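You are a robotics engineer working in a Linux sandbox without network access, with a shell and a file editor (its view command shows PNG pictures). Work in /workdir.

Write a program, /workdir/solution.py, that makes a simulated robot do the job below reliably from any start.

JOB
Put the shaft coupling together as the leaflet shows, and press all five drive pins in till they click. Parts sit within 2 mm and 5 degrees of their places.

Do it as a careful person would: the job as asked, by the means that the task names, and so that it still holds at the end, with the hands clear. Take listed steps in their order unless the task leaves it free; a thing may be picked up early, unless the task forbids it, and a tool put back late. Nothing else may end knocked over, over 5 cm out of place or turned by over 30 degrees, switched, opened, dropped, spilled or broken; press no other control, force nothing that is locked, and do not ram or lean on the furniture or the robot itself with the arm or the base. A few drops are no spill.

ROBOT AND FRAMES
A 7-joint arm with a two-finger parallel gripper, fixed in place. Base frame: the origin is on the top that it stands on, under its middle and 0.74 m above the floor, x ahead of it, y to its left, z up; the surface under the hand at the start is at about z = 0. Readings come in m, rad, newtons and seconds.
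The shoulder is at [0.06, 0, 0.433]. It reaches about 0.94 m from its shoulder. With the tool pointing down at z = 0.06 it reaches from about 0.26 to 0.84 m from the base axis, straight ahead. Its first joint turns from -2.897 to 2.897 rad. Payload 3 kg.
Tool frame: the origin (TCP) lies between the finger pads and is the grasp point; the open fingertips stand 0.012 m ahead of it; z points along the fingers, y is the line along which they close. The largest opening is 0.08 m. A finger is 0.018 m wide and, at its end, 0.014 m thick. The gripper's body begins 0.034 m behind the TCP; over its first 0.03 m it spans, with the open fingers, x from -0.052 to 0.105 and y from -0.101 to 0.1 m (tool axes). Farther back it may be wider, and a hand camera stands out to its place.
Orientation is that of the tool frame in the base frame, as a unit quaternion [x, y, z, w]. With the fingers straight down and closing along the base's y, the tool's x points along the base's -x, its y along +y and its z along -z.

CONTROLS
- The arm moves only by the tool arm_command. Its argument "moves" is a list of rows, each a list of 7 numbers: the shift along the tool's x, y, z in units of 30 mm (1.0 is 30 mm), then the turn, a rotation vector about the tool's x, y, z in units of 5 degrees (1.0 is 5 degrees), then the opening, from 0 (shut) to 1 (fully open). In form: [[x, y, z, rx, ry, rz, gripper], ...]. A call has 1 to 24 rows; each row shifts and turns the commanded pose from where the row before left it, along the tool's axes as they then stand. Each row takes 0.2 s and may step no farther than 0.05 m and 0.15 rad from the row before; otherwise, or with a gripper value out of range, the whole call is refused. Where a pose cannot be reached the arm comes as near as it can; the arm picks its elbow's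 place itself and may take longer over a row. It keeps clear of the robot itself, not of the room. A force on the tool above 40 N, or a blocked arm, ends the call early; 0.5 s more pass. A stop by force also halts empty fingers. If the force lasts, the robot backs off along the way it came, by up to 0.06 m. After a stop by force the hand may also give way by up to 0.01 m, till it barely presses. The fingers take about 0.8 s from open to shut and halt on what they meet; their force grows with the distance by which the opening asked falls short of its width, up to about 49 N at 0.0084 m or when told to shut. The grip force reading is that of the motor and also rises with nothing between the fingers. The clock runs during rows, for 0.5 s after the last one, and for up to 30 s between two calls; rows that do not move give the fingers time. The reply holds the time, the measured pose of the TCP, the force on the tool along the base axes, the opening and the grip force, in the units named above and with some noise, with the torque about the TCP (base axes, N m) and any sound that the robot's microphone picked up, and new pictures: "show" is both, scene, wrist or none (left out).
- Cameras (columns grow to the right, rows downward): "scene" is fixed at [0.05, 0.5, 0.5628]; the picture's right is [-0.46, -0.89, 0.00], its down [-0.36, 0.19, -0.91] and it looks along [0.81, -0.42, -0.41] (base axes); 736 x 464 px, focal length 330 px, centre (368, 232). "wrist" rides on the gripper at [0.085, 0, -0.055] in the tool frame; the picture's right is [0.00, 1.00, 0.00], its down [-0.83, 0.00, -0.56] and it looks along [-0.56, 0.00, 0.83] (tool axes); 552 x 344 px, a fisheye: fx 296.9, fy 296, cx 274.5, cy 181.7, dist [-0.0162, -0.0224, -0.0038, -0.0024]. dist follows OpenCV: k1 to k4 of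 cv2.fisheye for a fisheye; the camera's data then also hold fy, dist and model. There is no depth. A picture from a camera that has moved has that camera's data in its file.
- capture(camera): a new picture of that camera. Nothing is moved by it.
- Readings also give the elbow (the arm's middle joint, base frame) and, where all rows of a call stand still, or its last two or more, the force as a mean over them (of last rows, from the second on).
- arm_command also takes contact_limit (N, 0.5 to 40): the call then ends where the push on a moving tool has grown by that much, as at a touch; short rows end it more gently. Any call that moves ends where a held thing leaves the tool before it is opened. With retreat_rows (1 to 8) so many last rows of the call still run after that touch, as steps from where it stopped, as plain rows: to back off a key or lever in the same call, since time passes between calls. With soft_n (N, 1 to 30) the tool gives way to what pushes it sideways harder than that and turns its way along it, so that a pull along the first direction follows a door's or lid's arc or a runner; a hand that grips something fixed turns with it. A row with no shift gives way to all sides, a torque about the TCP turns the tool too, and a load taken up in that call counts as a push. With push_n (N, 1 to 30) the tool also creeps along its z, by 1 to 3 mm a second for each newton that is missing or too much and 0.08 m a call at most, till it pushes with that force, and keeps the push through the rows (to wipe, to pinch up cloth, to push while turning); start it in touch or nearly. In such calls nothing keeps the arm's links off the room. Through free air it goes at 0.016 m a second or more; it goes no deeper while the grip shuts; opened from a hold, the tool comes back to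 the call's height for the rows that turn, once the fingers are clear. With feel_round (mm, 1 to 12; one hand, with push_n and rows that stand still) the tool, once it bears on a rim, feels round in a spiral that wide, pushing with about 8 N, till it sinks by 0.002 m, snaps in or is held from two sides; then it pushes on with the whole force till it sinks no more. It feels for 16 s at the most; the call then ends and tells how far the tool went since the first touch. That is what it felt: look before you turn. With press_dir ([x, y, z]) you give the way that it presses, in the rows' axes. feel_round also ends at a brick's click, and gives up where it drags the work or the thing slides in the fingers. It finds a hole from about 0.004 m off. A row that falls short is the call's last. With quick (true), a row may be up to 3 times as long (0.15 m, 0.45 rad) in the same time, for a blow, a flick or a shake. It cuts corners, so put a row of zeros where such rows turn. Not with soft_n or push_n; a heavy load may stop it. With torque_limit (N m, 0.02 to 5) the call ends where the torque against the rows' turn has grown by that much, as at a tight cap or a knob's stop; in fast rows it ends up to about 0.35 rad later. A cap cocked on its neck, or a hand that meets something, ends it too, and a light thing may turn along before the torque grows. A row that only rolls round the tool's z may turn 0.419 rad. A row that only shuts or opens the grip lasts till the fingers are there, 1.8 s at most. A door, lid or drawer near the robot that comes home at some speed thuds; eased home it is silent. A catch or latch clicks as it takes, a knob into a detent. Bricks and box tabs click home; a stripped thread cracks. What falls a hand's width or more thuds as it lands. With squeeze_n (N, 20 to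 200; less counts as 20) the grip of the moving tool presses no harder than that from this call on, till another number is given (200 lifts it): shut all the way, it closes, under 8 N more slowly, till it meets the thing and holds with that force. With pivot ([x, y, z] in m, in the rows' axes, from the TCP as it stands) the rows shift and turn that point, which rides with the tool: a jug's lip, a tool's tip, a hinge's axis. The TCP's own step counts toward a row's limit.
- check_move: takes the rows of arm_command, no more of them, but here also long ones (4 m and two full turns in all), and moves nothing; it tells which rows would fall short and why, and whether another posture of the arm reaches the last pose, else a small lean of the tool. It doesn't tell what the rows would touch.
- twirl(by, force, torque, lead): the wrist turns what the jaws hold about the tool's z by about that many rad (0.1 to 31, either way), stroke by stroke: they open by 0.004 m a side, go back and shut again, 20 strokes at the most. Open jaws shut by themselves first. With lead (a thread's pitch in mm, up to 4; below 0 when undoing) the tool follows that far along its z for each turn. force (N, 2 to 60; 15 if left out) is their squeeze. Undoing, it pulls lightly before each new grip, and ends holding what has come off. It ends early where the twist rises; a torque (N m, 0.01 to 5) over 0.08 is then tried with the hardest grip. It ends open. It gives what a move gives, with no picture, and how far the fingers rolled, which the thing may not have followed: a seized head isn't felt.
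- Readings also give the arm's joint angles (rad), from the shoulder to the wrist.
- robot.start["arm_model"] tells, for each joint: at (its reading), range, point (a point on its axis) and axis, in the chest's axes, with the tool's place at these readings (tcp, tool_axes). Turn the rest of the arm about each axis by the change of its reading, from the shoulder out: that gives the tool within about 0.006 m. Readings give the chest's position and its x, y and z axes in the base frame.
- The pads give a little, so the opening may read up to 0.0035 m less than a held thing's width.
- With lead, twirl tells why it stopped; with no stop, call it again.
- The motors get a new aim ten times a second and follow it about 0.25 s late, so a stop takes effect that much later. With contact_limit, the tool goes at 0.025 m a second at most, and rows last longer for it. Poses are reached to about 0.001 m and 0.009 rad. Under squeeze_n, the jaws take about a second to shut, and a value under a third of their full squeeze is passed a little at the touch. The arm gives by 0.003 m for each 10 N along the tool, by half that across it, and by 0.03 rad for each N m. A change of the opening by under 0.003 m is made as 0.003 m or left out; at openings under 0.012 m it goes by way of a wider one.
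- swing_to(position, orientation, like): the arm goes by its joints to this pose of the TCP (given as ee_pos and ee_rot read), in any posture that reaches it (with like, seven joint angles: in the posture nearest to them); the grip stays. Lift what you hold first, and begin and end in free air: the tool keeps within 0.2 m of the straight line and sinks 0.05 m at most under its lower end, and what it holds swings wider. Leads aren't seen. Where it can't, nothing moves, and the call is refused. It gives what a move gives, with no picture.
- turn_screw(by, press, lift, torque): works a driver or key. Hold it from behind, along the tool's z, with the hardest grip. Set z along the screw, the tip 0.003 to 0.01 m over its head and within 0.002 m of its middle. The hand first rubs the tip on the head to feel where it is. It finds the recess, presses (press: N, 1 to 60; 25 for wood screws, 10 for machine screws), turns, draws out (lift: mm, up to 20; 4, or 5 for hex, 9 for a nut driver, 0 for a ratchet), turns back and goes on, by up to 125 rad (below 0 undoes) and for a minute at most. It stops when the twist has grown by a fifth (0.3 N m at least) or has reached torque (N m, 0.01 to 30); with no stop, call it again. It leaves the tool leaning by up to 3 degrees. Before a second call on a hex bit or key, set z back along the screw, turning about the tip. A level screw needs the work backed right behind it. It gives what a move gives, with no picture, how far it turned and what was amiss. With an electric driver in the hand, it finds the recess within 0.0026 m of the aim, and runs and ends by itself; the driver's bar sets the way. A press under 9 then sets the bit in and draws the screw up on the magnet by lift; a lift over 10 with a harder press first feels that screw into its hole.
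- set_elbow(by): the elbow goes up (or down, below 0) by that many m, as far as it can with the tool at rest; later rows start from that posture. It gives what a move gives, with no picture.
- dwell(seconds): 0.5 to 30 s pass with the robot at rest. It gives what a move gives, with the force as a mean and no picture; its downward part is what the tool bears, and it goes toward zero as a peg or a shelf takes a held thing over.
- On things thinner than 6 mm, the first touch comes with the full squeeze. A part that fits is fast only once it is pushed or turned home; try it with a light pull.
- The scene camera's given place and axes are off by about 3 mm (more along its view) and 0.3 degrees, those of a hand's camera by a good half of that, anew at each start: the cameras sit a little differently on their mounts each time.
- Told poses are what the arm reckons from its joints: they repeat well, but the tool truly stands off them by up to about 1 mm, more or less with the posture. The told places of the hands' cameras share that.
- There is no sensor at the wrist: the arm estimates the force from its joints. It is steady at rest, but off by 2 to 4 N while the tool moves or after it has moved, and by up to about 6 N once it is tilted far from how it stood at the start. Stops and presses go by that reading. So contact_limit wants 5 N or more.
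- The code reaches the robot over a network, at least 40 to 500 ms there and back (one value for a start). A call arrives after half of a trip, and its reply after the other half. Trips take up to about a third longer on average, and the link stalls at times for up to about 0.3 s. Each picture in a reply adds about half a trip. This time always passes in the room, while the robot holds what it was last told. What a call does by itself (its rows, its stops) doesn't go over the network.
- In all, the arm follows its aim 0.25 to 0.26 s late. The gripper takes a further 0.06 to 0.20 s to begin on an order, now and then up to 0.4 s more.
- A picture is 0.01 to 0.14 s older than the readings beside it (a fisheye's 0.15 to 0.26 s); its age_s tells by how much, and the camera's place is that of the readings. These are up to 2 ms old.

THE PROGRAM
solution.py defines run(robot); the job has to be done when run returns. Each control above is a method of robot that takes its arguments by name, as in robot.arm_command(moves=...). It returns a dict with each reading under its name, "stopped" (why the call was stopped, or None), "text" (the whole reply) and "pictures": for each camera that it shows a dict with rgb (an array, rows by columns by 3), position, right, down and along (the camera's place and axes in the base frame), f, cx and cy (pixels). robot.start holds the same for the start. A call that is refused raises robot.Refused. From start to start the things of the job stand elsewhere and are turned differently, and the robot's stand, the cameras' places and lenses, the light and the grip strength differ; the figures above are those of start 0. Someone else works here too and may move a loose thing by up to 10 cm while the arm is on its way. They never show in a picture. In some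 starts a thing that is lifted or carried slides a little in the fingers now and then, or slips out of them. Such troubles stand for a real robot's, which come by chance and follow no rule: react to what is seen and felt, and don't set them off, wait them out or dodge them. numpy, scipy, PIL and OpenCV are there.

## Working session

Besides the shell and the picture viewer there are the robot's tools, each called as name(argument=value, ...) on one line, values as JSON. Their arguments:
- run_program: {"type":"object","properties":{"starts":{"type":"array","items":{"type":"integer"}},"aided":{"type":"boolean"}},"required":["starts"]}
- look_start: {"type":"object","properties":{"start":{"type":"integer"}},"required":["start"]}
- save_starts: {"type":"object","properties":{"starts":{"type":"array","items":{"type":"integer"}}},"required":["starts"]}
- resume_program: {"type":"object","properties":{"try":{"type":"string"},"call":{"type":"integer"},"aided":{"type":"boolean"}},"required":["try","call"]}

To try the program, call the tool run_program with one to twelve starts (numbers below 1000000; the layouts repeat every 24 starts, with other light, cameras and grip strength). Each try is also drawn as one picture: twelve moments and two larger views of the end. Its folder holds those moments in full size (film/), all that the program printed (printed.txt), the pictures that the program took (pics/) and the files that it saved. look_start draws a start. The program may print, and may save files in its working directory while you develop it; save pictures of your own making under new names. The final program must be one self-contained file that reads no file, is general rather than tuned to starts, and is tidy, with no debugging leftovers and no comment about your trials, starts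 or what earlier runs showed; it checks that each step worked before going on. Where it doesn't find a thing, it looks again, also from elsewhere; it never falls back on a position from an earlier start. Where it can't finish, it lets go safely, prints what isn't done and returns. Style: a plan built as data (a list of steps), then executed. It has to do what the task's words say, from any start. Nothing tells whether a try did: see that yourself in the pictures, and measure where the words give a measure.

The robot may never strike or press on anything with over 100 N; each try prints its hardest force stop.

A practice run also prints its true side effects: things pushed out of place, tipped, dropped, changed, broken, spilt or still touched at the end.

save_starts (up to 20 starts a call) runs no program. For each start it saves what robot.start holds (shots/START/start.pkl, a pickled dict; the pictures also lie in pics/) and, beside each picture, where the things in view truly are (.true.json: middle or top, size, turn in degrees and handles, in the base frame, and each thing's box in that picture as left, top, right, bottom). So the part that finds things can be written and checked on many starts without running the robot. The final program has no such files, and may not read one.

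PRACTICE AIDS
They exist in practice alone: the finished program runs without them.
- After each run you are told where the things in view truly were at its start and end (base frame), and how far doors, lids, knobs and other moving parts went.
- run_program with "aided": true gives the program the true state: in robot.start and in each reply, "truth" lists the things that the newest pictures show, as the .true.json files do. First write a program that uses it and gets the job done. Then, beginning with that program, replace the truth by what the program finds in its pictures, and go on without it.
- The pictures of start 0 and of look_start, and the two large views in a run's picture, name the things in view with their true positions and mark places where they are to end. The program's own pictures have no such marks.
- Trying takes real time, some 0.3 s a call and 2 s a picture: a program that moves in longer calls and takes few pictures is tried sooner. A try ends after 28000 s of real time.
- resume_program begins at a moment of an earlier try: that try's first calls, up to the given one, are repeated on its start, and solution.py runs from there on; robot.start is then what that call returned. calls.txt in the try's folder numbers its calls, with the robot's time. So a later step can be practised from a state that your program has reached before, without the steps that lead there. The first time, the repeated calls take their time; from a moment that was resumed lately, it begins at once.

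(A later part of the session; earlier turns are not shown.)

```bash
cd /workdir; cat src/10_shapes.py src/20_view.py
```

```text
"""Assembles the pin-and-bush shaft coupling in the order of its leaflet.

The wrist camera maps the bench and then measures every part, and the hole it goes into, by
fitting the part's outline to the edges in a close picture. A small planner chooses grips and arm
postures that keep clear of everything on the map. Pins lie flat, so they are picked with the hand
leaning one way and set into a hole with it leaning the other way. Units: metres, radians, newtons.
"""
from contextlib import suppress
from dataclasses import dataclass, field, replace
from itertools import product

import cv2
import numpy as np
from scipy.spatial.distance import cdist
from scipy.spatial.transform import Rotation

DEG = np.pi / 180
UP = np.array([0.0, 0.0, 1.0])


class Setback(Exception):
    """A step didn't work out; it may be tried again after a new look."""


class Refusal(Setback):
    """The robot wouldn't take a call, and nothing moved."""


class Impasse(Setback):
    """There is no way to a posture from where the arm is."""


# ---------------------------------------------------------------------------------------------
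# Poses (4 x 4 matrices, or stacks of them)
# ---------------------------------------------------------------------------------------------

def shift(x=0.0, y=0.0, z=0.0):
    x, y, z = np.broadcast_arrays(x, y, z)
    pose = np.tile(np.eye(4), x.shape + (1, 1))
    pose[..., :3, 3] = np.stack([x, y, z], -1)
    return pose


def turn(axis, angle):
    """Rotation about the x (0), y (1) or z (2) axis."""
    angle = np.asarray(angle, float)
    pose = np.tile(np.eye(4), angle.shape + (1, 1))
    i, j = (axis + 1) % 3, (axis + 2) % 3
    pose[..., i, i] = pose[..., j, j] = np.cos(angle)
    pose[..., j, i], pose[..., i, j] = np.sin(angle), -np.sin(angle)
    return pose


def spot(x, y, yaw, z=0.0):
    return shift(x, y, z) @ turn(2, yaw)


def apply(pose, points):
    return np.asarray(points) @ np.swapaxes(pose[..., :3, :3], -1, -2) + pose[..., None, :3, 3]


def inverse(pose):
    return np.linalg.inv(pose)


def nudge(pose, change, about):
    """The pose, turned about a point by change[3:] and then shifted by change[:3]."""
    motion = np.eye(4)
    motion[:3, :3] = Rotation.from_rotvec(change[3:]).as_matrix()
    motion[:3, 3] = about + change[:3] - motion[:3, :3] @ about
    return motion @ pose


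def heading(vector):
    return np.arctan2(vector[..., 1], vector[..., 0])


def wrap(angle, period=2 * np.pi):
    return (angle + period / 2) % period - period / 2


def ring(radius, z, count, phase=0.0, centre=(0.0, 0.0)):
    angle = phase + np.arange(count) * 2 * np.pi / count
    return np.stack([centre[0] + radius * np.cos(angle), centre[1] + radius * np.sin(angle),
                     np.full(count, z)], -1)


def lattice(xs, ys, zs):
    return np.array(list(product(xs, ys, zs)), float)


# ---------------------------------------------------------------------------------------------
# Shapes. A part's origin is the middle of its lower end (a pin's tip) and z runs along its axis.
# The x axis of a coupling half points at its keyway.
# ---------------------------------------------------------------------------------------------

@dataclass
class Shape:
    drums: list = field(default_factory=list)   # stacked cylinders: (radius, from z, to z, chamfers)
    boxes: list = field(default_factory=list)   # (low corner, high corner)
    holes: list = field(default_factory=list)   # mouths: (x, y, z, radius, +1 facing up or -1 down)
    sink: float = 0.0                           # how far below its mouth a hole's edge shows
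    slope: float = 0.0                          # of the axis, when the part lies on the bench
    lying_z: float = 0.0                        # height of the origin then

    @property
    def length(self):
        return self.drums[-1][2] if self.drums else self.boxes[0][1][2]

    def skin(self, count=16):
        """Points that span the shape."""
        rings = [ring(r, z, count) for r, z0, z1, _ in self.drums for z in (z0, z1)]
        return np.vstack(rings + [lattice(*np.linspace(low, high, 5).T) for low, high in self.boxes])


BOLT_CIRCLE = ring(0.040, 0.0, 5)[:, :2]
BLOCK_HOLES = np.stack([np.arange(-2, 3) * 0.052, np.zeros(5)], -1)
STEEL_TOP, POCKET_FLOOR, COLLAR_TOP, SPIGOT, BLOCK_TOP = 0.046, 0.030, 0.050, 0.018, 0.026
FLANGE, HUB_TOP = 0.012, 0.0382     # of the alloy half
LEAFLET_HALF_WIDTH, LEAFLET_HEIGHT, LEAFLET_RUN, LEAFLET_DEPTH = 0.21, 0.265, 0.150, 0.193

SHAPES = {
    "steel": Shape(drums=[(0.030, 0.0, 0.0265, (0.0, 0.0)), (0.056, 0.0265, STEEL_TOP, (0.0003, 0.0003))], sink=0.0008,
                   holes=[(0, 0, STEEL_TOP, 0.0142, 1)] + [(x, y, STEEL_TOP, 0.01145, 1) for x, y in BOLT_CIRCLE]),
    "alloy": Shape(drums=[(0.056, 0.0, FLANGE, (0.0007, 0.0007)), (0.0231, FLANGE, HUB_TOP, (0.0, 0.0007))],
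                   holes=[(0, 0, HUB_TOP, 0.0141, 1)] + [(x, y, FLANGE, 0.0062, 1) for x, y in BOLT_CIRCLE],
                   sink=0.0004),
    "plug": Shape(drums=[(0.014, 0.0, 0.018, (0.0013, 0.0)), (0.0208, 0.018, 0.022, (0.0003, 0.0003)),
                         (0.014, 0.022, 0.040, (0.0, 0.0013))], slope=0.38, lying_z=0.0125),
    "bush": Shape(drums=[(0.0109, 0.0, 0.0201, (0.0013, 0.0013))], sink=0.0011, lying_z=0.011,
                  holes=[(0, 0, 0.0201, 0.0061, 1), (0, 0, 0.0, 0.0061, -1)]),
    "pin": Shape(drums=[(0.0058, 0.0, 0.032, (0.0016, 0.0)), (0.0087, 0.032, 0.043, (0.0004, 0.0007))],
                 slope=0.098, lying_z=0.0057),
    "block": Shape(boxes=[((-0.136, -0.032, 0.0), (0.136, 0.032, BLOCK_TOP))],
                   holes=[(x, y, BLOCK_TOP, 0.0065, 1) for x, y in BLOCK_HOLES]),
}
UPENDED_PIN = shift(z=SHAPES["pin"].length) @ turn(0, np.pi)
STAND = Shape(boxes=[((-0.19, -0.145, 0.068), (0.152, 0.222, 0.10))])
LEAFLET_SKIN = np.array([[x, y * LEAFLET_HALF_WIDTH, z] for y in np.linspace(-1, 1, 9) for x, z in
                         [(0, 0), (LEAFLET_RUN / 2, LEAFLET_HEIGHT / 2), (LEAFLET_RUN, LEAFLET_HEIGHT),
                          (LEAFLET_DEPTH, 0)]])


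def laid_down(kind):
    """Pose of a lying part in the frame of its spot: its middle over the origin, its top end towards +x."""
    shape = SHAPES[kind]
    return shift(-shape.length / 2 * np.cos(shape.slope), 0, shape.lying_z) @ turn(1, np.pi / 2 - shape.slope)


@dataclass(eq=False)
class Thing:
    kind: str
    pose: np.ndarray
    slot: "Slot" = None     # what it sits in; None if it is loose
    done: bool = False
    floor: float = 0.0      # height of what it has fallen on

    @property
    def host(self):
        return self.slot.host if self.slot else None

    @property
    def shape(self):
        return SHAPES[self.kind]

    @property
    def middle(self):
        return self.pose[:3, 3] + self.pose[:3, 2] * self.shape.length / 2

    @property
    def lying(self):
        return self.kind != "alloy" and abs(self.pose[2, 2]) < 0.7

    @property
    def leaning(self):
        return self.lying and abs(self.pose[2, 2] - np.sin(self.shape.slope)) > 0.1

    @property
    def on_its_head(self):
        return self.pose[2, 2] <= -0.7

    @property
    def yaw(self):
        return heading(self.pose[:3, 2 if self.lying else 0])

    def rests(self):
        """Poses in which it may have come to rest about here; it may lean into a hole, a pin also on a neighbour."""
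        here, rise = shift(*self.middle[:2], self.floor), -0.012 if self.floor else 0.020
        yaws = np.arange(0, {"bush": 180, "alloy": 0}.get(self.kind, 360), 20) * DEG
        leans = np.array([0, -25, 25] if self.floor or self.kind == "pin" else [0]) * DEG
        lying = [here @ spot(0, 0, yaw, rise * abs(lean)) @ turn(1, lean) @ laid_down(self.kind)
                 for yaw, lean in product(yaws, leans)]
        return lying + [here @ (UPENDED_PIN if self.kind == "pin" else turn(2, self.yaw))]


def shadowed(shape, eye, points, grow):
    """Which points the shape hides from the eye (all in the shape's frame)."""
    rays = points - eye
    rays = np.where(np.abs(rays) < 1e-9, 1e-9, rays)
    hidden = np.zeros(len(points), bool)
    for radius, z0, z1, chamfers in shape.drums:
        slim = grow - (max(chamfers) if grow < 0 else 0)
        a, b = (rays[:, :2] ** 2).sum(1), rays[:, :2] @ eye[:2]
        root = b * b - a * (eye[:2] @ eye[:2] - (radius + slim) ** 2)
        span = np.sqrt(np.maximum(root, 0))
        ends = np.sort(np.stack([z0 - grow - eye[2], z1 + grow - eye[2]])[:, None] / rays[:, 2], 0)
        enter, leave = np.maximum((-b - span) / a, ends[0]), np.minimum((-b + span) / a, ends[1])
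        hidden |= (root > 0) & (np.maximum(enter, 0) < np.minimum(leave, 1))
    for low, high in shape.boxes:
        ends = np.sort(np.stack([np.array(low) - grow - eye, np.array(high) + grow - eye])[:, None] / rays, 0)
        hidden |= np.maximum(ends[0].max(1), 0) < np.minimum(ends[1].min(1), 1)
    return hidden


def outline(shape, eye):
    """Points and tangents of the silhouette and the holes' mouths, seen from the eye (shape's frame)."""
    points, tangents = [], []

    def add_rim(radius, z, centre, wanted):
        count = int(np.clip(radius * 4000, 28, 120))
        rim, outward = ring(radius, z, count, centre=centre), ring(1.0, 0.0, count)
        keep = wanted(((eye - rim) * outward).sum(1), eye[2] - z)
        points.append(rim[keep])
        tangents.append(np.cross(UP, outward[keep]))

    for radius, z0, z1, chamfers in shape.drums:
        for z, sign, chamfer in ((z0, -1, chamfers[0]), (z1, 1, chamfers[1])):
            if chamfer:
                add_rim(radius - chamfer, z, (0, 0), lambda out, up: sign * up * (out + sign * up) < 0)
                add_rim(radius, z - sign * chamfer, (0, 0), lambda out, up: out * (out + sign * up) < 0)
        distance = np.hypot(*eye[:2])
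        if distance > radius * 1.3:
            heights = np.arange(z0 + 0.002, z1 - 0.0015, 0.0015)
            for angle in heading(eye) + np.array([-1, 1]) * np.arccos(radius / distance):
                points.append(lattice([radius * np.cos(angle)], [radius * np.sin(angle)], heights).reshape(-1, 3))
                tangents.append(np.tile(UP, (len(heights), 1)))
    outer = sum(map(len, points))
    for x, y, z, radius, facing in shape.holes:
        add_rim(radius, z, (x, y), lambda out, up: np.full(len(out), facing * up > 0.012))
    points, tangents = np.vstack(points), np.vstack(tangents)
    seen = ~shadowed(shape, eye, points, -0.0002)
    points[outer:, 2] -= np.copysign(shape.sink, eye[2])
    return points[seen], tangents[seen]


# ---------------------------------------------------------------------------------------------
# Pictures
# ---------------------------------------------------------------------------------------------

def log_colour(rgb):
    """Redness, yellowness and brightness, as logarithms: exposure and colour cast only offset them."""
    red, green, blue = np.moveaxis(np.log(cv2.GaussianBlur(rgb.astype(np.float32), (0, 0), 1.0) + 3), -1, 0)
    return np.stack([red - green, green - blue, green], -1)


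def wood_colour(pictures):
    """The bench top's redness and yellowness: the commonest warm colour."""
    colours = np.vstack([log_colour(p["rgb"])[::3, ::3, :2].reshape(-1, 2) for p in pictures])
    warm = colours[(colours[:, 0] > 0.05) & (colours[:, 1] > 0.25)]
    return np.median(warm if len(warm) else colours, 0)


def ramp(values, off, on):
    return np.clip((values - off) / (on - off), 0, 1).astype(np.float32)


def sample(image, pixels):
    """The image's values at any array of pixel positions."""
    flat = np.asarray(pixels, np.float32).reshape(-1, 2)
    padded = np.zeros((-(-max(len(flat), 1) // 512) * 512, 2), np.float32)
    padded[:len(flat)] = flat
    values = cv2.remap(image, padded.reshape(-1, 512, 2), None, cv2.INTER_LINEAR)
    return values.reshape((-1,) + image.shape[2:])[:len(flat)].reshape(pixels.shape[:-1] + image.shape[2:])


class View:
    """A wrist picture with its camera model and its pixels sorted into colour classes."""

    def __init__(self, picture, tool, opening, wood, mount_error):
        self.tool, self.rgb = tool, picture["rgb"]
        left, _, right = np.linalg.svd(np.array([picture["right"], picture["down"], picture["along"]]).T)
        self.told = shift(*picture["position"])
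        self.told[:3, :3] = left @ right
        self.focal = np.array([picture["f"], picture.get("fy", picture["f"])])
        self.centre = np.array([picture["cx"], picture["cy"]])
        self.bend = np.append(np.array(picture["dist"])[::-1], 1.0)
        self.remount(mount_error)

        red, yellow, bright = np.moveaxis(log_colour(self.rgb) - np.append(wood, 0), -1, 0)
        woody = ramp(np.abs(red), 0.13, 0.08) * ramp(np.abs(yellow), 0.24, 0.15)
        bright = bright - np.median(bright[woody > 0.5] if (woody > 0.5).mean() > 0.02 else bright)
        grey, dark = ramp(yellow, -0.15, -0.28), ramp(bright, -0.40, -0.70)
        self.brightness = bright.astype(np.float32)
        self.classes = {
            "wood": woody * ramp(bright, -1.0, -0.7),
            "grey": grey,
            "pale": grey * ramp(bright, -0.15, 0.05),
            "dull": grey * ramp(bright, 0.20, 0.0),
            "black": dark * ramp(yellow, 0.02, -0.12) * ramp(red, 0.12, 0.02),
            "bore": dark * ramp(yellow, -0.18, -0.06),
            "orange": ramp(red, 0.07, 0.15) * ramp(yellow, 0.0, 0.08),
            "brass": ramp(yellow, 0.12, 0.22) * ramp(red - 0.3 * yellow, 0.13, 0.07),
        }
        mix = np.array([[0.4, 1.0, 0.5], [0.5, -1.0, 0.5], [0.1, 0.0, -1.0]], np.float32)
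        self.contrast = self.rgb.astype(np.float32) @ mix / np.float32(np.median(self.rgb[..., 1]) + 10)

        rows, columns = np.indices(bright.shape)
        self.pixels = np.stack([columns, rows], -1).astype(float)
        self.clear = (np.linalg.norm((self.pixels - self.centre) / self.focal, axis=-1) < 0.97).astype(np.float32)
        self.clear[:2] = self.clear[-2:] = self.clear[:, :2] = self.clear[:, -2:] = 0
        for side in (-1, 1):
            for xs, ys, zs in (((-0.0095, 0.0095), (-0.0005, 0.0145), (-0.011, 0.012)),
                               ((-0.011, 0.012), (0.004, 0.029), (-0.045, -0.009))):
                self.cover(self.clear, apply(tool, lattice(xs, side * (opening / 2 + np.array(ys)), zs)), 2)

    def remount(self, mount_error):
        """Allow for the way the camera sits on its mount (a shift and a turn, in the tool's axes)."""
        told = inverse(self.tool) @ self.told
        self.pose = self.tool @ nudge(told, mount_error, told[:3, 3])
        self.eye = self.pose[:3, 3]

    def project(self, points):
        local = (points - self.eye) @ self.pose[:3, :3]
        aside = np.hypot(local[..., 0], local[..., 1]) + 1e-12
        angle = np.arctan2(aside, local[..., 2])
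        scale = angle * np.polyval(self.bend, np.minimum(angle, 1.1) ** 2) / aside
        return local[..., :2] * scale[..., None] * self.focal + self.centre

    def on_plane(self, pixels, z):
        """Where the pixels' rays meet the level plane at height z."""
        offset = (pixels - self.centre) / self.focal
        bent = np.linalg.norm(offset, axis=-1, keepdims=True) + 1e-12
        angle = bent
        for _ in range(6):
            angle = bent / np.polyval(self.bend, np.minimum(angle, 1.1) ** 2)
        rays = np.concatenate([offset * np.sin(angle) / bent, np.cos(angle)], -1) @ self.pose[:3, :3].T
        return self.eye + rays * (z - self.eye[2]) / np.minimum(rays[..., 2:], -1e-3)

    def cover(self, mask, points, margin):
        """Blank, in the mask, the patch that these points span."""
        ahead = (points - self.eye) @ self.pose[:3, 2] > 0
        if ahead.sum() >= 3:
            hull = cv2.convexHull(np.round(self.project(points[ahead])).astype(np.int32))
            cv2.fillConvexPoly(mask, hull, 0)
            cv2.polylines(mask, [hull], True, 0, 2 * margin)
```

```bash
cd /workdir; cat src/30_fit.py
```

```text
# ---------------------------------------------------------------------------------------------
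# Fine measurement: fitting a thing's outline to the edges in close pictures
# ---------------------------------------------------------------------------------------------

EDGE_STEP = 0.5     # pixels between samples across an edge
EDGE_FLOOR = 0.035  # contrast per pixel below which there is no edge
MOUNT_DOUBT = np.array([0.003] * 3 + [0.2 * DEG] * 3)


class Edges:
    """A thing's visible outline in one view, with the picture's edge strength across it."""

    def __init__(self, view, thing, others, reach):
        local, tangents = outline(thing.shape, apply(inverse(thing.pose), [view.eye])[0])
        points, tangents = apply(thing.pose, local), tangents @ thing.pose[:3, :3].T
        seen = sample(view.clear, view.project(points)) > 0.99
        for other in others:
            back = inverse(other.pose)
            grow = -0.0005 if other is thing.host else 0.0007
            seen &= ~shadowed(other.shape, apply(back, [view.eye])[0], apply(back, points), grow)
        self.points, tangents = points[seen], tangents[seen]
        self.pixels = view.project(self.points)
        along = view.project(self.points + 1e-4 * tangents) - self.pixels
        along /= np.linalg.norm(along, axis=1, keepdims=True) + 1e-12
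        across = along[:, ::-1] * [1, -1]
        # Pixels by which the outline moves across itself, per metre that a point moves.
        self.gain = np.stack([((view.project(self.points + 1e-5 * axis) - self.pixels) * across).sum(1) / 1e-5
                              for axis in np.eye(3)], -1)
        self.offsets = np.arange(-reach, reach + 0.01, EDGE_STEP)
        steps = np.arange(-reach - 1, reach + 1.01, EDGE_STEP)
        line = self.pixels[:, None] + steps[:, None] * across[:, None]
        profile = sum(sample(view.contrast, line + side * along[:, None]) for side in (-1.5, -0.5, 0.5, 1.5)) / 4
        slope = (profile[:, 4:] - profile[:, :-4] + profile[:, 3:-1] - profile[:, 1:-3]) / 3
        self.strength = np.linalg.norm(slope, axis=-1)

    def jacobian(self, about, axes):
        """Pixels of motion across the outline per shift along, and turn about, the given axes."""
        return np.hstack([self.gain @ axes, np.cross(self.points - about, self.gain) @ axes])

    def nearest(self, spread):
        """Offset of the likeliest edge from each outline point, and how much to trust it."""
        power, rows = self.strength, np.arange(len(self.points))
        peak = (power[:, 1:-1] >= power[:, :-2]) & (power[:, 1:-1] > power[:, 2:])
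        merit = peak * power[:, 1:-1] * np.exp(-0.5 * (self.offsets[1:-1] / spread) ** 2)
        best = merit.argmax(1) + 1
        before, top, after = power[rows, best - 1], power[rows, best], power[rows, best + 1]
        fraction = np.clip(0.5 * (after - before) / np.maximum(2 * top - before - after, 1e-9), -0.5, 0.5)
        return self.offsets[best] + EDGE_STEP * fraction, peak.any(1) * ramp(top, EDGE_FLOOR, 3 * EDGE_FLOOR)


def vote(thing, view, others, axes, search):
    """The pose, within the search ranges, at which most of the outline lies on edges."""
    distance = np.linalg.norm(thing.middle - view.eye)
    reach = int(np.clip(1.5 * view.focal[0] * np.max(search[:3]) / distance, 6, 36))
    edges = Edges(view, thing, others, reach)
    if len(edges.points) < 12:
        return thing.pose
    jacobian = edges.jacobian(thing.middle, axes)
    counts = np.clip(search * np.sqrt((jacobian ** 2).mean(0)) / 1.2, 0, 9).round().astype(int)
    changes = np.array(list(product(*[np.linspace(-s, s, 2 * n + 1) if n else [0.0] for s, n in zip(search, counts)])))
    index = np.clip(np.round((changes @ jacobian.T + reach) / EDGE_STEP).astype(int), 0, len(edges.offsets) - 1)
    merit = np.sqrt(np.minimum(edges.strength, 0.3))[np.arange(len(edges.points)), index].mean(1)
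    best = changes[np.argmax(merit * (1 - 0.03 * ((changes / np.maximum(search, 1e-9)) ** 2).sum(1)))]
    return nudge(thing.pose, np.append(axes @ best[:3], axes @ best[3:]), thing.middle)


def fit(thing, views, others, doubt, axes=np.eye(3), search=None, mount_error=None):
    """Fit a copy of the thing to the views. Returns its pose and the share of its outline that was found.

    doubt is how far the pose may be off (standard deviations of shifts along and turns about the
    axes). With mount_error, that array is fitted too, in place.
    """
    trial = Thing(thing.kind, thing.pose, thing.slot)
    if search is not None:
        trial.pose = vote(trial, views[0], others, axes, np.array(search))
    doubt = np.maximum(np.append(doubt, np.zeros(6) if mount_error is None else MOUNT_DOUBT), 1e-7)
    support = 0.0
    for spread in (3.0, 2.5, 2.0, 1.5, 1.2, 1.2, 1.2) if mount_error is None else np.linspace(4, 1.2, 10):
        rows, offsets, trust = [], [], []
        for view in views:
            edges = Edges(view, trial, others, int(2 * spread + 1))
            offset, weight = edges.nearest(spread)
            rows.append(np.hstack([edges.jacobian(trial.middle, axes), -edges.jacobian(view.eye, view.tool[:3, :3])]))
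            offsets.append(offset)
            trust.append(weight)
        rows, offsets, trust = np.vstack(rows) * doubt, np.concatenate(offsets), np.concatenate(trust)
        if len(offsets) < 12:
            return thing.pose, 0.0
        support = float(np.mean((trust > 0) & (np.abs(offsets) < 1.3)))
        turned = Rotation.from_matrix(trial.pose[:3, :3] @ thing.pose[:3, :3].T).as_rotvec()
        drift = np.concatenate([(trial.middle - thing.middle) @ axes, turned @ axes,
                                np.zeros(6) if mount_error is None else mount_error]) / doubt
        drift[doubt <= 1e-7] = 0
        step = np.zeros(12)
        for _ in range(4):
            weight = trust / (1 + ((offsets - rows @ step) / (0.5 * spread)) ** 2) / 1.5 ** 2
            step = np.linalg.solve((rows.T * weight) @ rows + np.eye(12), (rows.T * weight) @ offsets - drift)
        step *= doubt
        trial.pose = nudge(trial.pose, np.append(axes @ step[:3], axes @ step[3:6]), trial.middle)
        if mount_error is not None:
            mount_error += step[6:]
            for view in views:
                view.remount(mount_error)
    return trial.pose, support


def bolt_circle_turn(thing, views):
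    """By how much, within a tenth of a turn, a coupling half's holes are turned from where they are thought."""
    top, total = thing.shape.holes[-1][2], 0j
    for view in views:
        face, circle = (view.project(apply(thing.pose, ring(radius, top, 180))) for radius in (0.054, 0.040))
        plain = np.median(sample(view.contrast, face), 0)
        unlike = np.linalg.norm(sample(view.contrast, circle) - plain, axis=1)
        seen = sample(view.clear, circle)
        unlike -= np.average(unlike, weights=seen + 1e-6)
        total += (seen * unlike * np.exp(5j * np.arange(180) * 2 * DEG)).sum()
    return np.angle(total) / 5


def keyway(thing, views):
    """The turn from a coupling half's x axis to its keyway, a dark notch in the bore; None if in doubt."""
    top, turns = thing.shape.holes[0][2], np.arange(5) * 72 * DEG
    notches = apply(thing.pose @ turn(2, turns), lattice([0.0156, 0.0162, 0.0168], [-0.002, 0, 0.002], [top]))
    shades = np.mean([sample(view.brightness, view.project(notches)).mean(1) for view in views], 0)
    darkest, next_darkest = np.sort(shades)[:2]
    return turns[shades.argmin()] if next_darkest - darkest > 0.2 else None
```

```bash
cd /workdir; cat src/40_find.py src/50_arm.py
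```

```text
# ---------------------------------------------------------------------------------------------
# Finding things: colour patterns, tried wherever their colour shows in pictures from high up
# ---------------------------------------------------------------------------------------------

@dataclass
class Pattern:
    kind: str
    colour: str             # class of the points inside
    inside: np.ndarray      # in the frame of the thing's spot
    border: str             # class that the points outside have ("+...") or lack ("-...")
    outside: np.ndarray
    yaws: np.ndarray
    spacing: float          # between the places tried
    needs: float            # least score
    rest: np.ndarray = field(default_factory=lambda: np.eye(4))   # the thing's pose on its spot
    tries: int = 5          # how many of the best places are refined

    @property
    def height(self):
        return self.inside[:, 2].mean()

    def raised(self, level):
        return replace(self, inside=self.inside + level * UP, outside=self.outside + level * UP,
                       rest=shift(z=level) @ self.rest)


def side_view(kind):
    """Points inside and around a lying part."""
    shape, inside, outside = SHAPES[kind], [], []
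    for radius, z0, z1, _ in shape.drums:
        heights = np.linspace(z0 + 0.002, z1 - 0.002, max(int((z1 - z0) / 0.004), 1))
        inside.append(lattice([0], np.array([-1, 0, 1]) * (radius - 0.0028), heights))
        outside.append(lattice([0], np.array([-1, 1]) * (radius + 0.0035), heights))
    outside.append(lattice([0], [-0.004, 0, 0.004], [-0.005, shape.length + 0.005]))
    return [apply(laid_down(kind), np.vstack(points)) for points in (inside, outside)]


def round_pattern(kind, colour, inside, outside, needs, spacing=0.004):
    border = "-grey" if colour in ("pale", "dull") else "-" + colour
    return Pattern(kind, colour, np.vstack(inside), border, outside, np.zeros(1), spacing, needs)


def lying_pattern(kind, colour, needs):
    inside, outside = side_view(kind)
    return Pattern(kind, colour, inside, "-" + colour, outside, np.arange(0, 360, 15) * DEG, 0.004, needs,
                   laid_down(kind))


def leaflet_pattern():
    def on_sheet(ys, heights):
        return np.array([[z * LEAFLET_RUN / LEAFLET_HEIGHT, y, z] for y in ys for z in heights])
    across, edge = np.linspace(-0.2, 0.2, 13), LEAFLET_HALF_WIDTH
    inside = [on_sheet(across, [0.004, 0.01]), on_sheet([-edge + 0.005, edge - 0.005], np.linspace(0.01, 0.12, 8))]
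    outside = [lattice([-0.004, -0.012], across, [0]), on_sheet([-edge - 0.006, edge + 0.006], np.linspace(0, 0.06, 8))]
    return Pattern("leaflet", "pale", np.vstack(inside), "+wood", np.vstack(outside), None, 0.012, 0.5)


PATTERNS = {
    "leaflet": leaflet_pattern(),
    "steel": round_pattern("steel", "dull", [ring(0.053, STEEL_TOP, 20), ring(0.025, STEEL_TOP, 10)],
                           ring(0.063, 0.040, 20), 0.5, 0.007),
    "alloy": round_pattern("alloy", "pale", [ring(0.052, FLANGE, 20), ring(0.030, FLANGE, 10)],
                           ring(0.061, 0.008, 20), 0.5, 0.007),
    "block": Pattern("block", "bore", np.vstack([ring(0.003, BLOCK_TOP, 4, centre=c) for c in BLOCK_HOLES]), "+wood",
                     np.vstack([ring(0.012, BLOCK_TOP, 6, centre=c) for c in BLOCK_HOLES]),
                     np.arange(0, 180, 3) * DEG, 0.004, 0.55, tries=30),
    "plug": round_pattern("plug", "brass", [ring(0.017, 0.021, 12), ring(0.007, 0.036, 6)], ring(0.028, 0.02, 12), 0.6),
    "bush": round_pattern("bush", "orange", [ring(0.0085, 0.018, 12)], ring(0.018, 0.011, 12), 0.5, 0.003),
    "pin": lying_pattern("pin", "black", 0.5),
    "upended pin": Pattern("pin", "black", np.vstack([ring(0.003, z, 4) for z in np.linspace(0.004, 0.036, 5)]),
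                           "-black", ring(0.016, 0.020, 12), np.zeros(1), 0.003, 0.5, UPENDED_PIN),
    "lying plug": lying_pattern("plug", "brass", 0.6),
    "lying bush": lying_pattern("bush", "orange", 0.5),
}
SUNKEN_PIN = Pattern("pin", "black", lattice([0], [-0.004, 0, 0.004], [0.026, 0.031, 0.035, 0.039]),
                     "-black", lattice([0], [-0.013, 0.013], [0.034, 0.037, 0.040]), np.zeros(1), 0.0, 0.6)
SUNKEN_RESTS = np.array([   # of a pin in the alloy half's bore, from its mouth: leaning on the rim, or on its tip
    spot(0, 0, yaw * DEG, -depth) @ shift(aside) @ turn(1, tilt * DEG)
    for aside, depth, tilt in [(-0.010, 0.016, 47), (-0.003, 0.018, 30), (0.002, 0.020, 0), (0.006, 0.020, 0)]
    for yaw in range(0, 360, 10)])
FALLEN_HALF = Pattern("alloy", "pale", np.vstack([ring(0.052, FLANGE, 24), ring(0.0185, HUB_TOP, 8)]), "-pale",
                      np.vstack([ring(0.061, 0.008, 24), ring(0.008, HUB_TOP, 8)]), np.zeros(1), 0.012, 0.5)
FALLEN_RESTS = np.array([   # of the alloy half: on the bench, the block or the coupling, or leaning on them
    spot(0, 0, yaw * DEG, height) @ turn(1, tilt * DEG)
    for height, tilt in [(0.0, 0), (0.026, 0), (0.06, 0), (0.013, 13), (0.026, 27), (0.055, 27), (0.04, 45)]
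    for yaw in range(0, 360 if tilt else 1, 45)])


def shows_top(thing, view):
    """Whether an upright part's colour shows where its top face would be."""
    face = apply(thing.pose, ring(0.8 * thing.shape.drums[-1][0], thing.shape.length, 16))
    colour = "dull" if thing.kind == "pin" else PATTERNS[thing.kind].colour     # a pin's head is shiny
    return sample(view.classes[colour], view.project(face)).mean() > 0.6


class Search:
    """Finds things in a set of views; what has been found is blanked out for the later searches."""

    def __init__(self, views):
        self.views, self.masks = views, [view.clear.copy() for view in views]
        self.blank(STAND.skin(), 4)
        self.blank(np.vstack([ring(0.12, z, 12, centre=(0.05, 0.0)) for z in (0.1, 0.25)]), 4)

    def blank(self, points, margin=1):
        for view, mask in zip(self.views, self.masks):
            view.cover(mask, points, margin)

    def scores(self, pattern, poses):
        """How well the pattern fits in each of the poses, near and steep views counting most."""
        if len(poses) > 4000:
            return np.concatenate([self.scores(pattern, half) for half in np.array_split(poses, 2)])
        points = apply(poses, np.vstack([pattern.inside, pattern.outside]))
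        count = len(pattern.inside)
        match, weight = np.zeros(points.shape[:2]), np.zeros(points.shape[:2])
        for view, mask in zip(self.views, self.masks):
            steep = view.eye[2] / np.hypot(view.eye[2], np.linalg.norm(poses[:, :2, 3] - view.eye[:2], axis=1))
            near = steep > 0.55
            if near.any():
                pixels = view.project(points[near])
                seen = sample(mask, pixels) * steep[near, None] ** 6
                border = sample(view.classes[pattern.border[1:]], pixels[:, count:])
                match[near] += seen * np.hstack([sample(view.classes[pattern.colour], pixels[:, :count]),
                                                 border if pattern.border[0] == "+" else 1 - border])
                weight[near] += seen
        known = np.minimum(weight / 0.03, 1)
        agree = known * match / np.maximum(weight, 1e-9)
        inside, outside = [(agree[:, part].sum(1) + unseen * (1 - known[:, part]).sum(1)) / known[:, part].shape[1]
                           for part, unseen in ((slice(0, count), 0.3), (slice(count, None), 0.6))]
        return inside + outside - 1

    def seeds(self, pattern):
        """Places (x, y, yaw) worth trying."""
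        found = []
        for view, mask in zip(self.views, self.masks):
            likely = (view.classes[pattern.colour] > 0.5) & (mask > 0)
            if pattern.yaws is None:
                likely &= cv2.dilate(view.classes["wood"], np.ones((5, 5))) > 0.5
            pixels = view.pixels[likely]
            places = view.on_plane(pixels, 0.0 if pattern.yaws is None else pattern.height)
            yaws = np.zeros(len(pixels))
            if pattern.yaws is None:    # an edge towards the wood: it faces the way that the wood lies
                wood = cv2.GaussianBlur(view.classes["wood"], (0, 0), 5)
                slope = np.stack(np.gradient(wood)[::-1], -1)[likely]
                slope /= np.linalg.norm(slope, axis=1, keepdims=True) + 1e-9
                yaws = heading(view.on_plane(pixels + slope[:, ::-1] * [1, -1], 0.0) - places) + np.pi / 2
                yaws += np.pi * (np.cos(yaws - heading(view.on_plane(pixels - slope, 0.0) - places)) < 0)
            near = np.linalg.norm(places[:, :2] - view.eye[:2], axis=1) < 1.3 * view.eye[2]
            found.append(np.column_stack([places[:, :2], yaws])[near])
        found = np.vstack(found)
        if pattern.kind in ("steel", "alloy", "bush", "plug") and len(found):    # their middles are hollow
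            radius = np.linalg.norm(pattern.inside[:, :2], axis=1).min()
            found = np.vstack([found[::3] + offset for offset in ring(radius, 0, 4)] + [found])
        found = found[np.unique(np.round(found[:, :2] / pattern.spacing), axis=0, return_index=True)[1]]
        if pattern.yaws is None:
            return found
        return (found[:, None] + lattice([0], [0], pattern.yaws)).reshape(-1, 3)

    def climb(self, pattern, place):
        size = np.linalg.norm(pattern.inside[:, :2], axis=1).max()
        turning = pattern.yaws is None or len(pattern.yaws) > 1
        steps = lattice([0, -1, 1], [0, -1, 1], [0, -1 / size, 1 / size] if turning else [0])
        for stride in pattern.spacing * np.array([1, 1, 0.5, 0.5, 0.5, 0.25, 0.25, 0.12, 0.12]):
            scores = self.scores(pattern, spot(*(place + steps * stride).T))
            place = place + steps[scores.argmax()] * stride
        return scores.max(), place

    def find(self, pattern, most, allowed=lambda places: np.ones(len(places), bool)):
        """The poses of up to so many finds, the best first."""
        if most <= 0:
            return []
        seeds = self.seeds(pattern)
        seeds = seeds[allowed(seeds[:, :2])]
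        finds = []
        while len(seeds) and len(finds) < most:
            scores = self.scores(pattern, spot(*seeds.T))
            order = np.argsort(-scores)[:(scores > pattern.needs - 0.35).sum()][:4000]
            if not len(order):
                break
            seeds = seeds[order]
            score, place = max((self.climb(pattern, seed) for seed in seeds[:pattern.tries]), key=lambda pair: pair[0])
            if score < pattern.needs:
                break
            pose = spot(*place) @ pattern.rest
            skin = LEAFLET_SKIN if pattern.kind == "leaflet" else SHAPES[pattern.kind].skin()
            self.blank(apply(pose, skin), 3 if pattern.kind == "bush" else 1)   # a bush's fringe could pass for another
            finds.append(pose)
            seeds = seeds[np.linalg.norm(seeds[:, :2] - place[:2], axis=1) > 0.011]
        return finds

    def seen_as_wood(self, points):
        """For each point: whether a view sees wood behind it, and whether any view sees it at all."""
        wood, seen = np.zeros(points.shape[:-1], bool), np.zeros(points.shape[:-1], bool)
        for view, mask in zip(self.views, self.masks):
            pixels = view.project(points)
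            steep = np.linalg.norm(points[..., :2] - view.eye[:2], axis=-1) < 1.7 * (view.eye[2] - points[..., 2])
            here = steep & (sample(mask, pixels) > 0.99)
            wood |= here & (sample(view.classes["wood"], pixels) > 0.5)
            seen |= here
        return wood, seen


def find_fallen_half(search, allowed):
    """Like Search.find, for the alloy half when it may lie on other things or lean on them."""
    def climb(pose):
        x, y, z, roll, pitch = np.array(list(product([0, -1, 1], repeat=5))).T
        for stride in np.array([8, 8, 6, 4, 4, 3, 2, 2, 1, 1]) * 0.001:
            poses = (pose @ shift(stride * x, stride * y, stride * z)
                     @ turn(0, 18 * stride * roll) @ turn(1, 18 * stride * pitch))
            sunk = np.maximum(-apply(poses, SHAPES["alloy"].skin())[..., 2].min(1), 0)
            scores = search.scores(FALLEN_HALF, poses) - 10 * sunk
            pose = poses[scores.argmax()]
        return scores.max(), pose

    places = search.seeds(FALLEN_HALF)
    places = places[allowed(places[:, :2])]
    if not len(places):
        return []
    guesses = (spot(*places.T)[:, None] @ FALLEN_RESTS).reshape(-1, 4, 4)
    likeliest = guesses[np.argsort(-search.scores(FALLEN_HALF, guesses))[:8]]
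    score, pose = max(map(climb, likeliest), key=lambda find: find[0])
    return [pose] if score > FALLEN_HALF.needs else []


def find_under_flange(kind, views, steel, known):
    """The pose of a part beside the steel half's hub, whose colour shows past the known things; None if none does."""
    search, shape = Search(views), SHAPES[kind]
    for thing in known:
        for part in [Shape(drums=[drum]) for drum in thing.shape.drums] or [thing.shape]:
            search.blank(apply(thing.pose, part.skin(40)), 2)
    evidence = [mask * (3 * view.classes[PATTERNS[kind].colour] - 2) for view, mask in zip(views, search.masks)]
    body = np.vstack([ring(0.75 * radius, z, 6) for radius, z0, z1, _ in shape.drums
                      for z in np.linspace(z0 + 0.002, z1 - 0.002, int((z1 - z0) / 0.01) + 1)])

    def best(places, rest):
        points = apply(spot(*places.T) @ rest, body)
        scores = sum(sample(image, view.project(points)).mean(1) for view, image in zip(views, evidence))
        scores[distance_to(steel.shape, apply(inverse(steel.pose), points)).min(1) < 0] = -np.inf
        return scores.max(), places[scores.argmax()]

    places = np.vstack([ring(radius, 0, 72, centre=steel.pose[:2, 3]) for radius in np.arange(0.037, 0.068, 0.004)])
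    finds = []
    for rest, yaws in [(laid_down(kind), 24)] + [(np.eye(4), 1)] * (kind == "bush"):
        for yaw in np.arange(yaws) * 15 * DEG:
            score, place = best(places + yaw * UP, rest)
            for stride in (0.002, 0.001, 0.001):
                score, place = best(place + stride * lattice([0, -1, 1], [0, -1, 1], [0, -50, 50]), rest)
            finds.append((score, spot(*place) @ rest))
    score, pose = max(finds, key=lambda find: find[0])
    return pose if score > 0.1 else None


CELL, MAP_REACH = 0.005, 1.15
FLOOR_GRID = lattice(*[np.arange(-MAP_REACH, MAP_REACH, CELL)] * 2, [0]).reshape(round(2 * MAP_REACH / CELL), -1, 3)


def map_lookup(grid, places):
    index = np.clip(np.round((places + MAP_REACH) / CELL).astype(int), 0, len(grid) - 1)
    return grid[index[..., 0], index[..., 1]]


def bench_map(search):
    """For each cell of the map, how far it lies inside the bench's edge."""
    wood = cv2.morphologyEx(search.seen_as_wood(FLOOR_GRID)[0].astype(np.uint8), cv2.MORPH_OPEN, np.ones((9, 9)))
    contours = cv2.findContours(wood, cv2.RETR_EXTERNAL, cv2.CHAIN_APPROX_SIMPLE)[0]
    if not contours:
        raise Setback("no bench top in sight")
    bench = np.zeros_like(wood)
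    cv2.fillConvexPoly(bench, cv2.convexHull(max(contours, key=cv2.contourArea)), 1)
    return cv2.distanceTransform(bench, cv2.DIST_L2, 5) * CELL


def clutter(search, inland):
    """Whatever else stands on the bench, as posts (x, y, height): each ends where wood shows behind it."""
    wood, seen = search.seen_as_wood(FLOOR_GRID)
    covered = cv2.morphologyEx((seen & ~wood & (inland > 0.015)).astype(np.uint8), cv2.MORPH_OPEN, np.ones((2, 2)))
    cells = FLOOR_GRID[covered > 0]
    if not len(cells):
        return np.zeros((0, 3))
    levels = np.arange(0.015, 0.26, 0.015)
    free = search.seen_as_wood(cells[:, None] + lattice([0], [0], levels))[0]
    cells[:, 2] = np.where(free.any(1), levels[free.argmax(1)], levels[-1])
    cells = cells[np.argsort(-cells[:, 2])]
    return cells[np.unique(np.round(cells[:, :2] / 0.02), axis=0, return_index=True)[1]]


# ---------------------------------------------------------------------------------------------
# The arm
# ---------------------------------------------------------------------------------------------

FULL_OPENING = 0.08
JOINT_MARGINS = np.array([0.12, 0.04, 0.12, 0.12, 0.12, 0.12, 0.12])     # the farthest reach takes all of the second


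def pointing(tilt):
    """The tool pointing down with its camera towards +x, then leaning so that the camera rises by tilt."""
    return turn(0, np.pi) @ turn(1, tilt)


def finger_drop(tilt):
    """How far the lowest corner of a finger is below the TCP."""
    return 0.012 * np.cos(tilt) + 0.009 * np.abs(np.sin(tilt))


def gap(pose, other):
    """Distance and angle between poses."""
    cosine = ((pose[..., :3, :3] * other[..., :3, :3]).sum((-1, -2)) - 1) / 2
    return np.linalg.norm(pose[..., :3, 3] - other[..., :3, 3], axis=-1), np.arccos(np.clip(cosine, -1, 1))


class Kinematics:
    """Forward and inverse kinematics for stacks of postures."""

    def __init__(self, start):
        model, chest, origin = start["arm_model"], np.array(start["chest axes"]), np.array(start["chest position"])
        self.zero, self.limits = np.array(model["at"]), np.array(model["range"])
        self.points, axes = np.array(model["point"]) @ chest + origin, np.array(model["axis"]) @ chest
        self.axes = axes / np.linalg.norm(axes, axis=1, keepdims=True)
        self.tool = shift(*(np.array(model["tcp"]) @ chest + origin))
        self.tool[:3, :3] = Rotation.from_matrix((np.array(model["tool_axes"]) @ chest).T).as_matrix()

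    def forward(self, joints):
        """Tool poses, and for each joint a point on its axis and the axis."""
        turned, moved = np.tile(np.eye(3), (len(joints), 1, 1)), np.zeros((len(joints), 3))
        points, axes = [], []
        for point, axis, angle in zip(self.points, self.axes, (joints - self.zero).T):
            points.append(turned @ point + moved)
            axes.append(turned @ axis)
            cross, angle = np.cross(np.eye(3), axis), angle[:, None, None]
            turned = turned @ (np.eye(3) + np.sin(angle) * cross + (1 - np.cos(angle)) * (cross @ cross))
            moved = points[-1] - turned @ point
        motion = shift(*moved.T)
        motion[:, :3, :3] = turned
        return motion @ self.tool, np.stack(points, 1), np.stack(axes, 1)

    def slack(self, joints):
        return np.minimum(joints - self.limits[:, 0], self.limits[:, 1] - joints)

    def solve(self, goals, joints, relax=0):
        """Postures near the given ones that reach the goals, and whether they do.

        For the first relax rounds the elbow is drawn upright and the joints away from their limits.
        """
        for index in range(relax + 10):
            tools, points, axes = self.forward(joints)
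            spin = Rotation.from_matrix(goals[:, :3, :3] @ np.swapaxes(tools[:, :3, :3], 1, 2)).as_rotvec()
            error = np.hstack([goals[:, :3, 3] - tools[:, :3, 3], 0.3 * spin])
            columns = np.concatenate([np.cross(axes, tools[:, None, :3, 3] - points), 0.3 * axes], -1)
            jacobian, wish = np.swapaxes(columns, 1, 2), np.zeros_like(joints)
            if index < relax:
                wish = np.sign(self.limits.mean(1) - joints) * np.maximum(0.45 - self.slack(joints), 0)
                wish[:, 2] -= 0.4 * joints[:, 2]
            rest = error[..., None] - jacobian @ wish[..., None]
            step = wish + (columns @ np.linalg.solve(jacobian @ columns + 3e-4 * np.eye(6), rest))[..., 0]
            step *= 0.4 / np.maximum(np.abs(step).max(1, keepdims=True), 0.4)
            joints = np.clip(joints + step, self.limits[:, 0] + JOINT_MARGINS, self.limits[:, 1] - JOINT_MARGINS)
        return joints, np.linalg.norm(error, axis=1) < 5e-4

    def guesses(self, goals):
        """A few postures per goal to start solving from, which differ in the roll of the forearm."""
        joints = np.tile([0.0, 0.4, 0.0, 1.9, 0.0, 0.9, 0.0], (len(goals), 5, 1))
        joints[..., 0] = heading(goals[:, :3, 3] - 0.2 * goals[:, :3, 2] - self.points[0])[:, None]
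        joints[..., 4] = [0.0, -1.1, 1.1, -2.2, 2.2]
        joints, goals = joints.reshape(-1, 7), np.repeat(goals, 5, 0)
        left = inverse(self.forward(joints)[0]) @ goals
        roll, middle = np.arctan2(left[:, 1, 0] - left[:, 0, 1], left[:, 0, 0] + left[:, 1, 1]), self.limits[6].mean()
        joints[:, 6] = middle + wrap(roll * np.sign(self.axes[6] @ self.tool[:3, 2]) - middle)
        return joints, goals


class Arm:
    """The robot's controls, in terms of tool poses."""

    def __init__(self, robot):
        self.robot, self.reading = robot, robot.start
        self.jaws, self.clicked = min(self.opening / FULL_OPENING, 1.0), False

    @property
    def tool(self):
        pose = shift(*self.reading["ee_pos"])
        pose[:3, :3] = Rotation.from_quat(self.reading["ee_rot"]).as_matrix()
        return pose

    @property
    def joints(self):
        return np.array(self.reading["joint angles"])

    @property
    def opening(self):
        return self.reading["opening"]

    def call(self, control, **arguments):
        """Use a control; returns why it stopped early, if it did."""
        try:
            self.reading = getattr(self.robot, control)(**arguments)
        except self.robot.Refused as refusal:
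            raise Refusal(f"{control} was refused: {refusal}") from None
        self.clicked |= any("heard" in line and "snap" in line for line in self.reading["text"].splitlines())
        return self.reading["stopped"]

    def rows(self, goal, stride):
        """Rows along the straight line from the measured pose to the goal."""
        change = inverse(self.tool) @ goal
        spin = Rotation.from_matrix(change[:3, :3]).as_rotvec()
        count = int(max(np.linalg.norm(change[:3, 3]) / stride, np.linalg.norm(spin) / 0.1)) + 1
        steps = Rotation.from_rotvec(-np.outer(np.arange(count), spin) / count).apply(change[:3, 3] / count)
        return [[*(step / 0.03).tolist(), *(spin / count / (5 * DEG)).tolist(), self.jaws] for step in steps]

    def move(self, goal, stride=0.015, **options):
        """Go straight to the goal; returns why it stopped early, if it did."""
        rows = self.rows(goal, stride)
        for first in range(0, len(rows), 24):
            if self.call("arm_command", moves=rows[first:first + 24], **options):
                break
        return self.reading["stopped"]

    def glide(self, goal, **options):
        """Go straight to the goal through what should be free air."""
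        if self.move(goal, **options):
            raise Setback(f"the arm was stopped: {self.reading['stopped']}")

    def swing(self, goal, joints):
        position, orientation = goal[:3, 3].tolist(), Rotation.from_matrix(goal[:3, :3]).as_quat().tolist()
        if self.call("swing_to", position=position, orientation=orientation, like=joints.tolist()):
            raise Setback(f"the arm was stopped: {self.reading['stopped']}")

    def rest(self, rows=1, **options):
        self.call("arm_command", moves=[[0.0] * 6 + [self.jaws]] * rows, **options)

    def sink(self, depth):
        """Aim lower than before, which pushes harder on what is in the way; returns the push, None after a stop."""
        row = [*(-self.tool[2, :3] * depth / 2 / 0.03).tolist(), 0.0, 0.0, 0.0, self.jaws]
        stopped = self.call("arm_command", moves=[row] * 2 + [[0.0] * 6 + [self.jaws]] * 2)
        return None if stopped else self.reading["ft_force"][2]

    def set_jaws(self, opening):
        if abs(opening - self.jaws * FULL_OPENING) > 0.001:
            self.jaws = min(opening / FULL_OPENING, 1.0)
            self.rest(3)

    def picture(self):
        self.rest(show="wrist")
        return self.reading["pictures"]["wrist"]
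```

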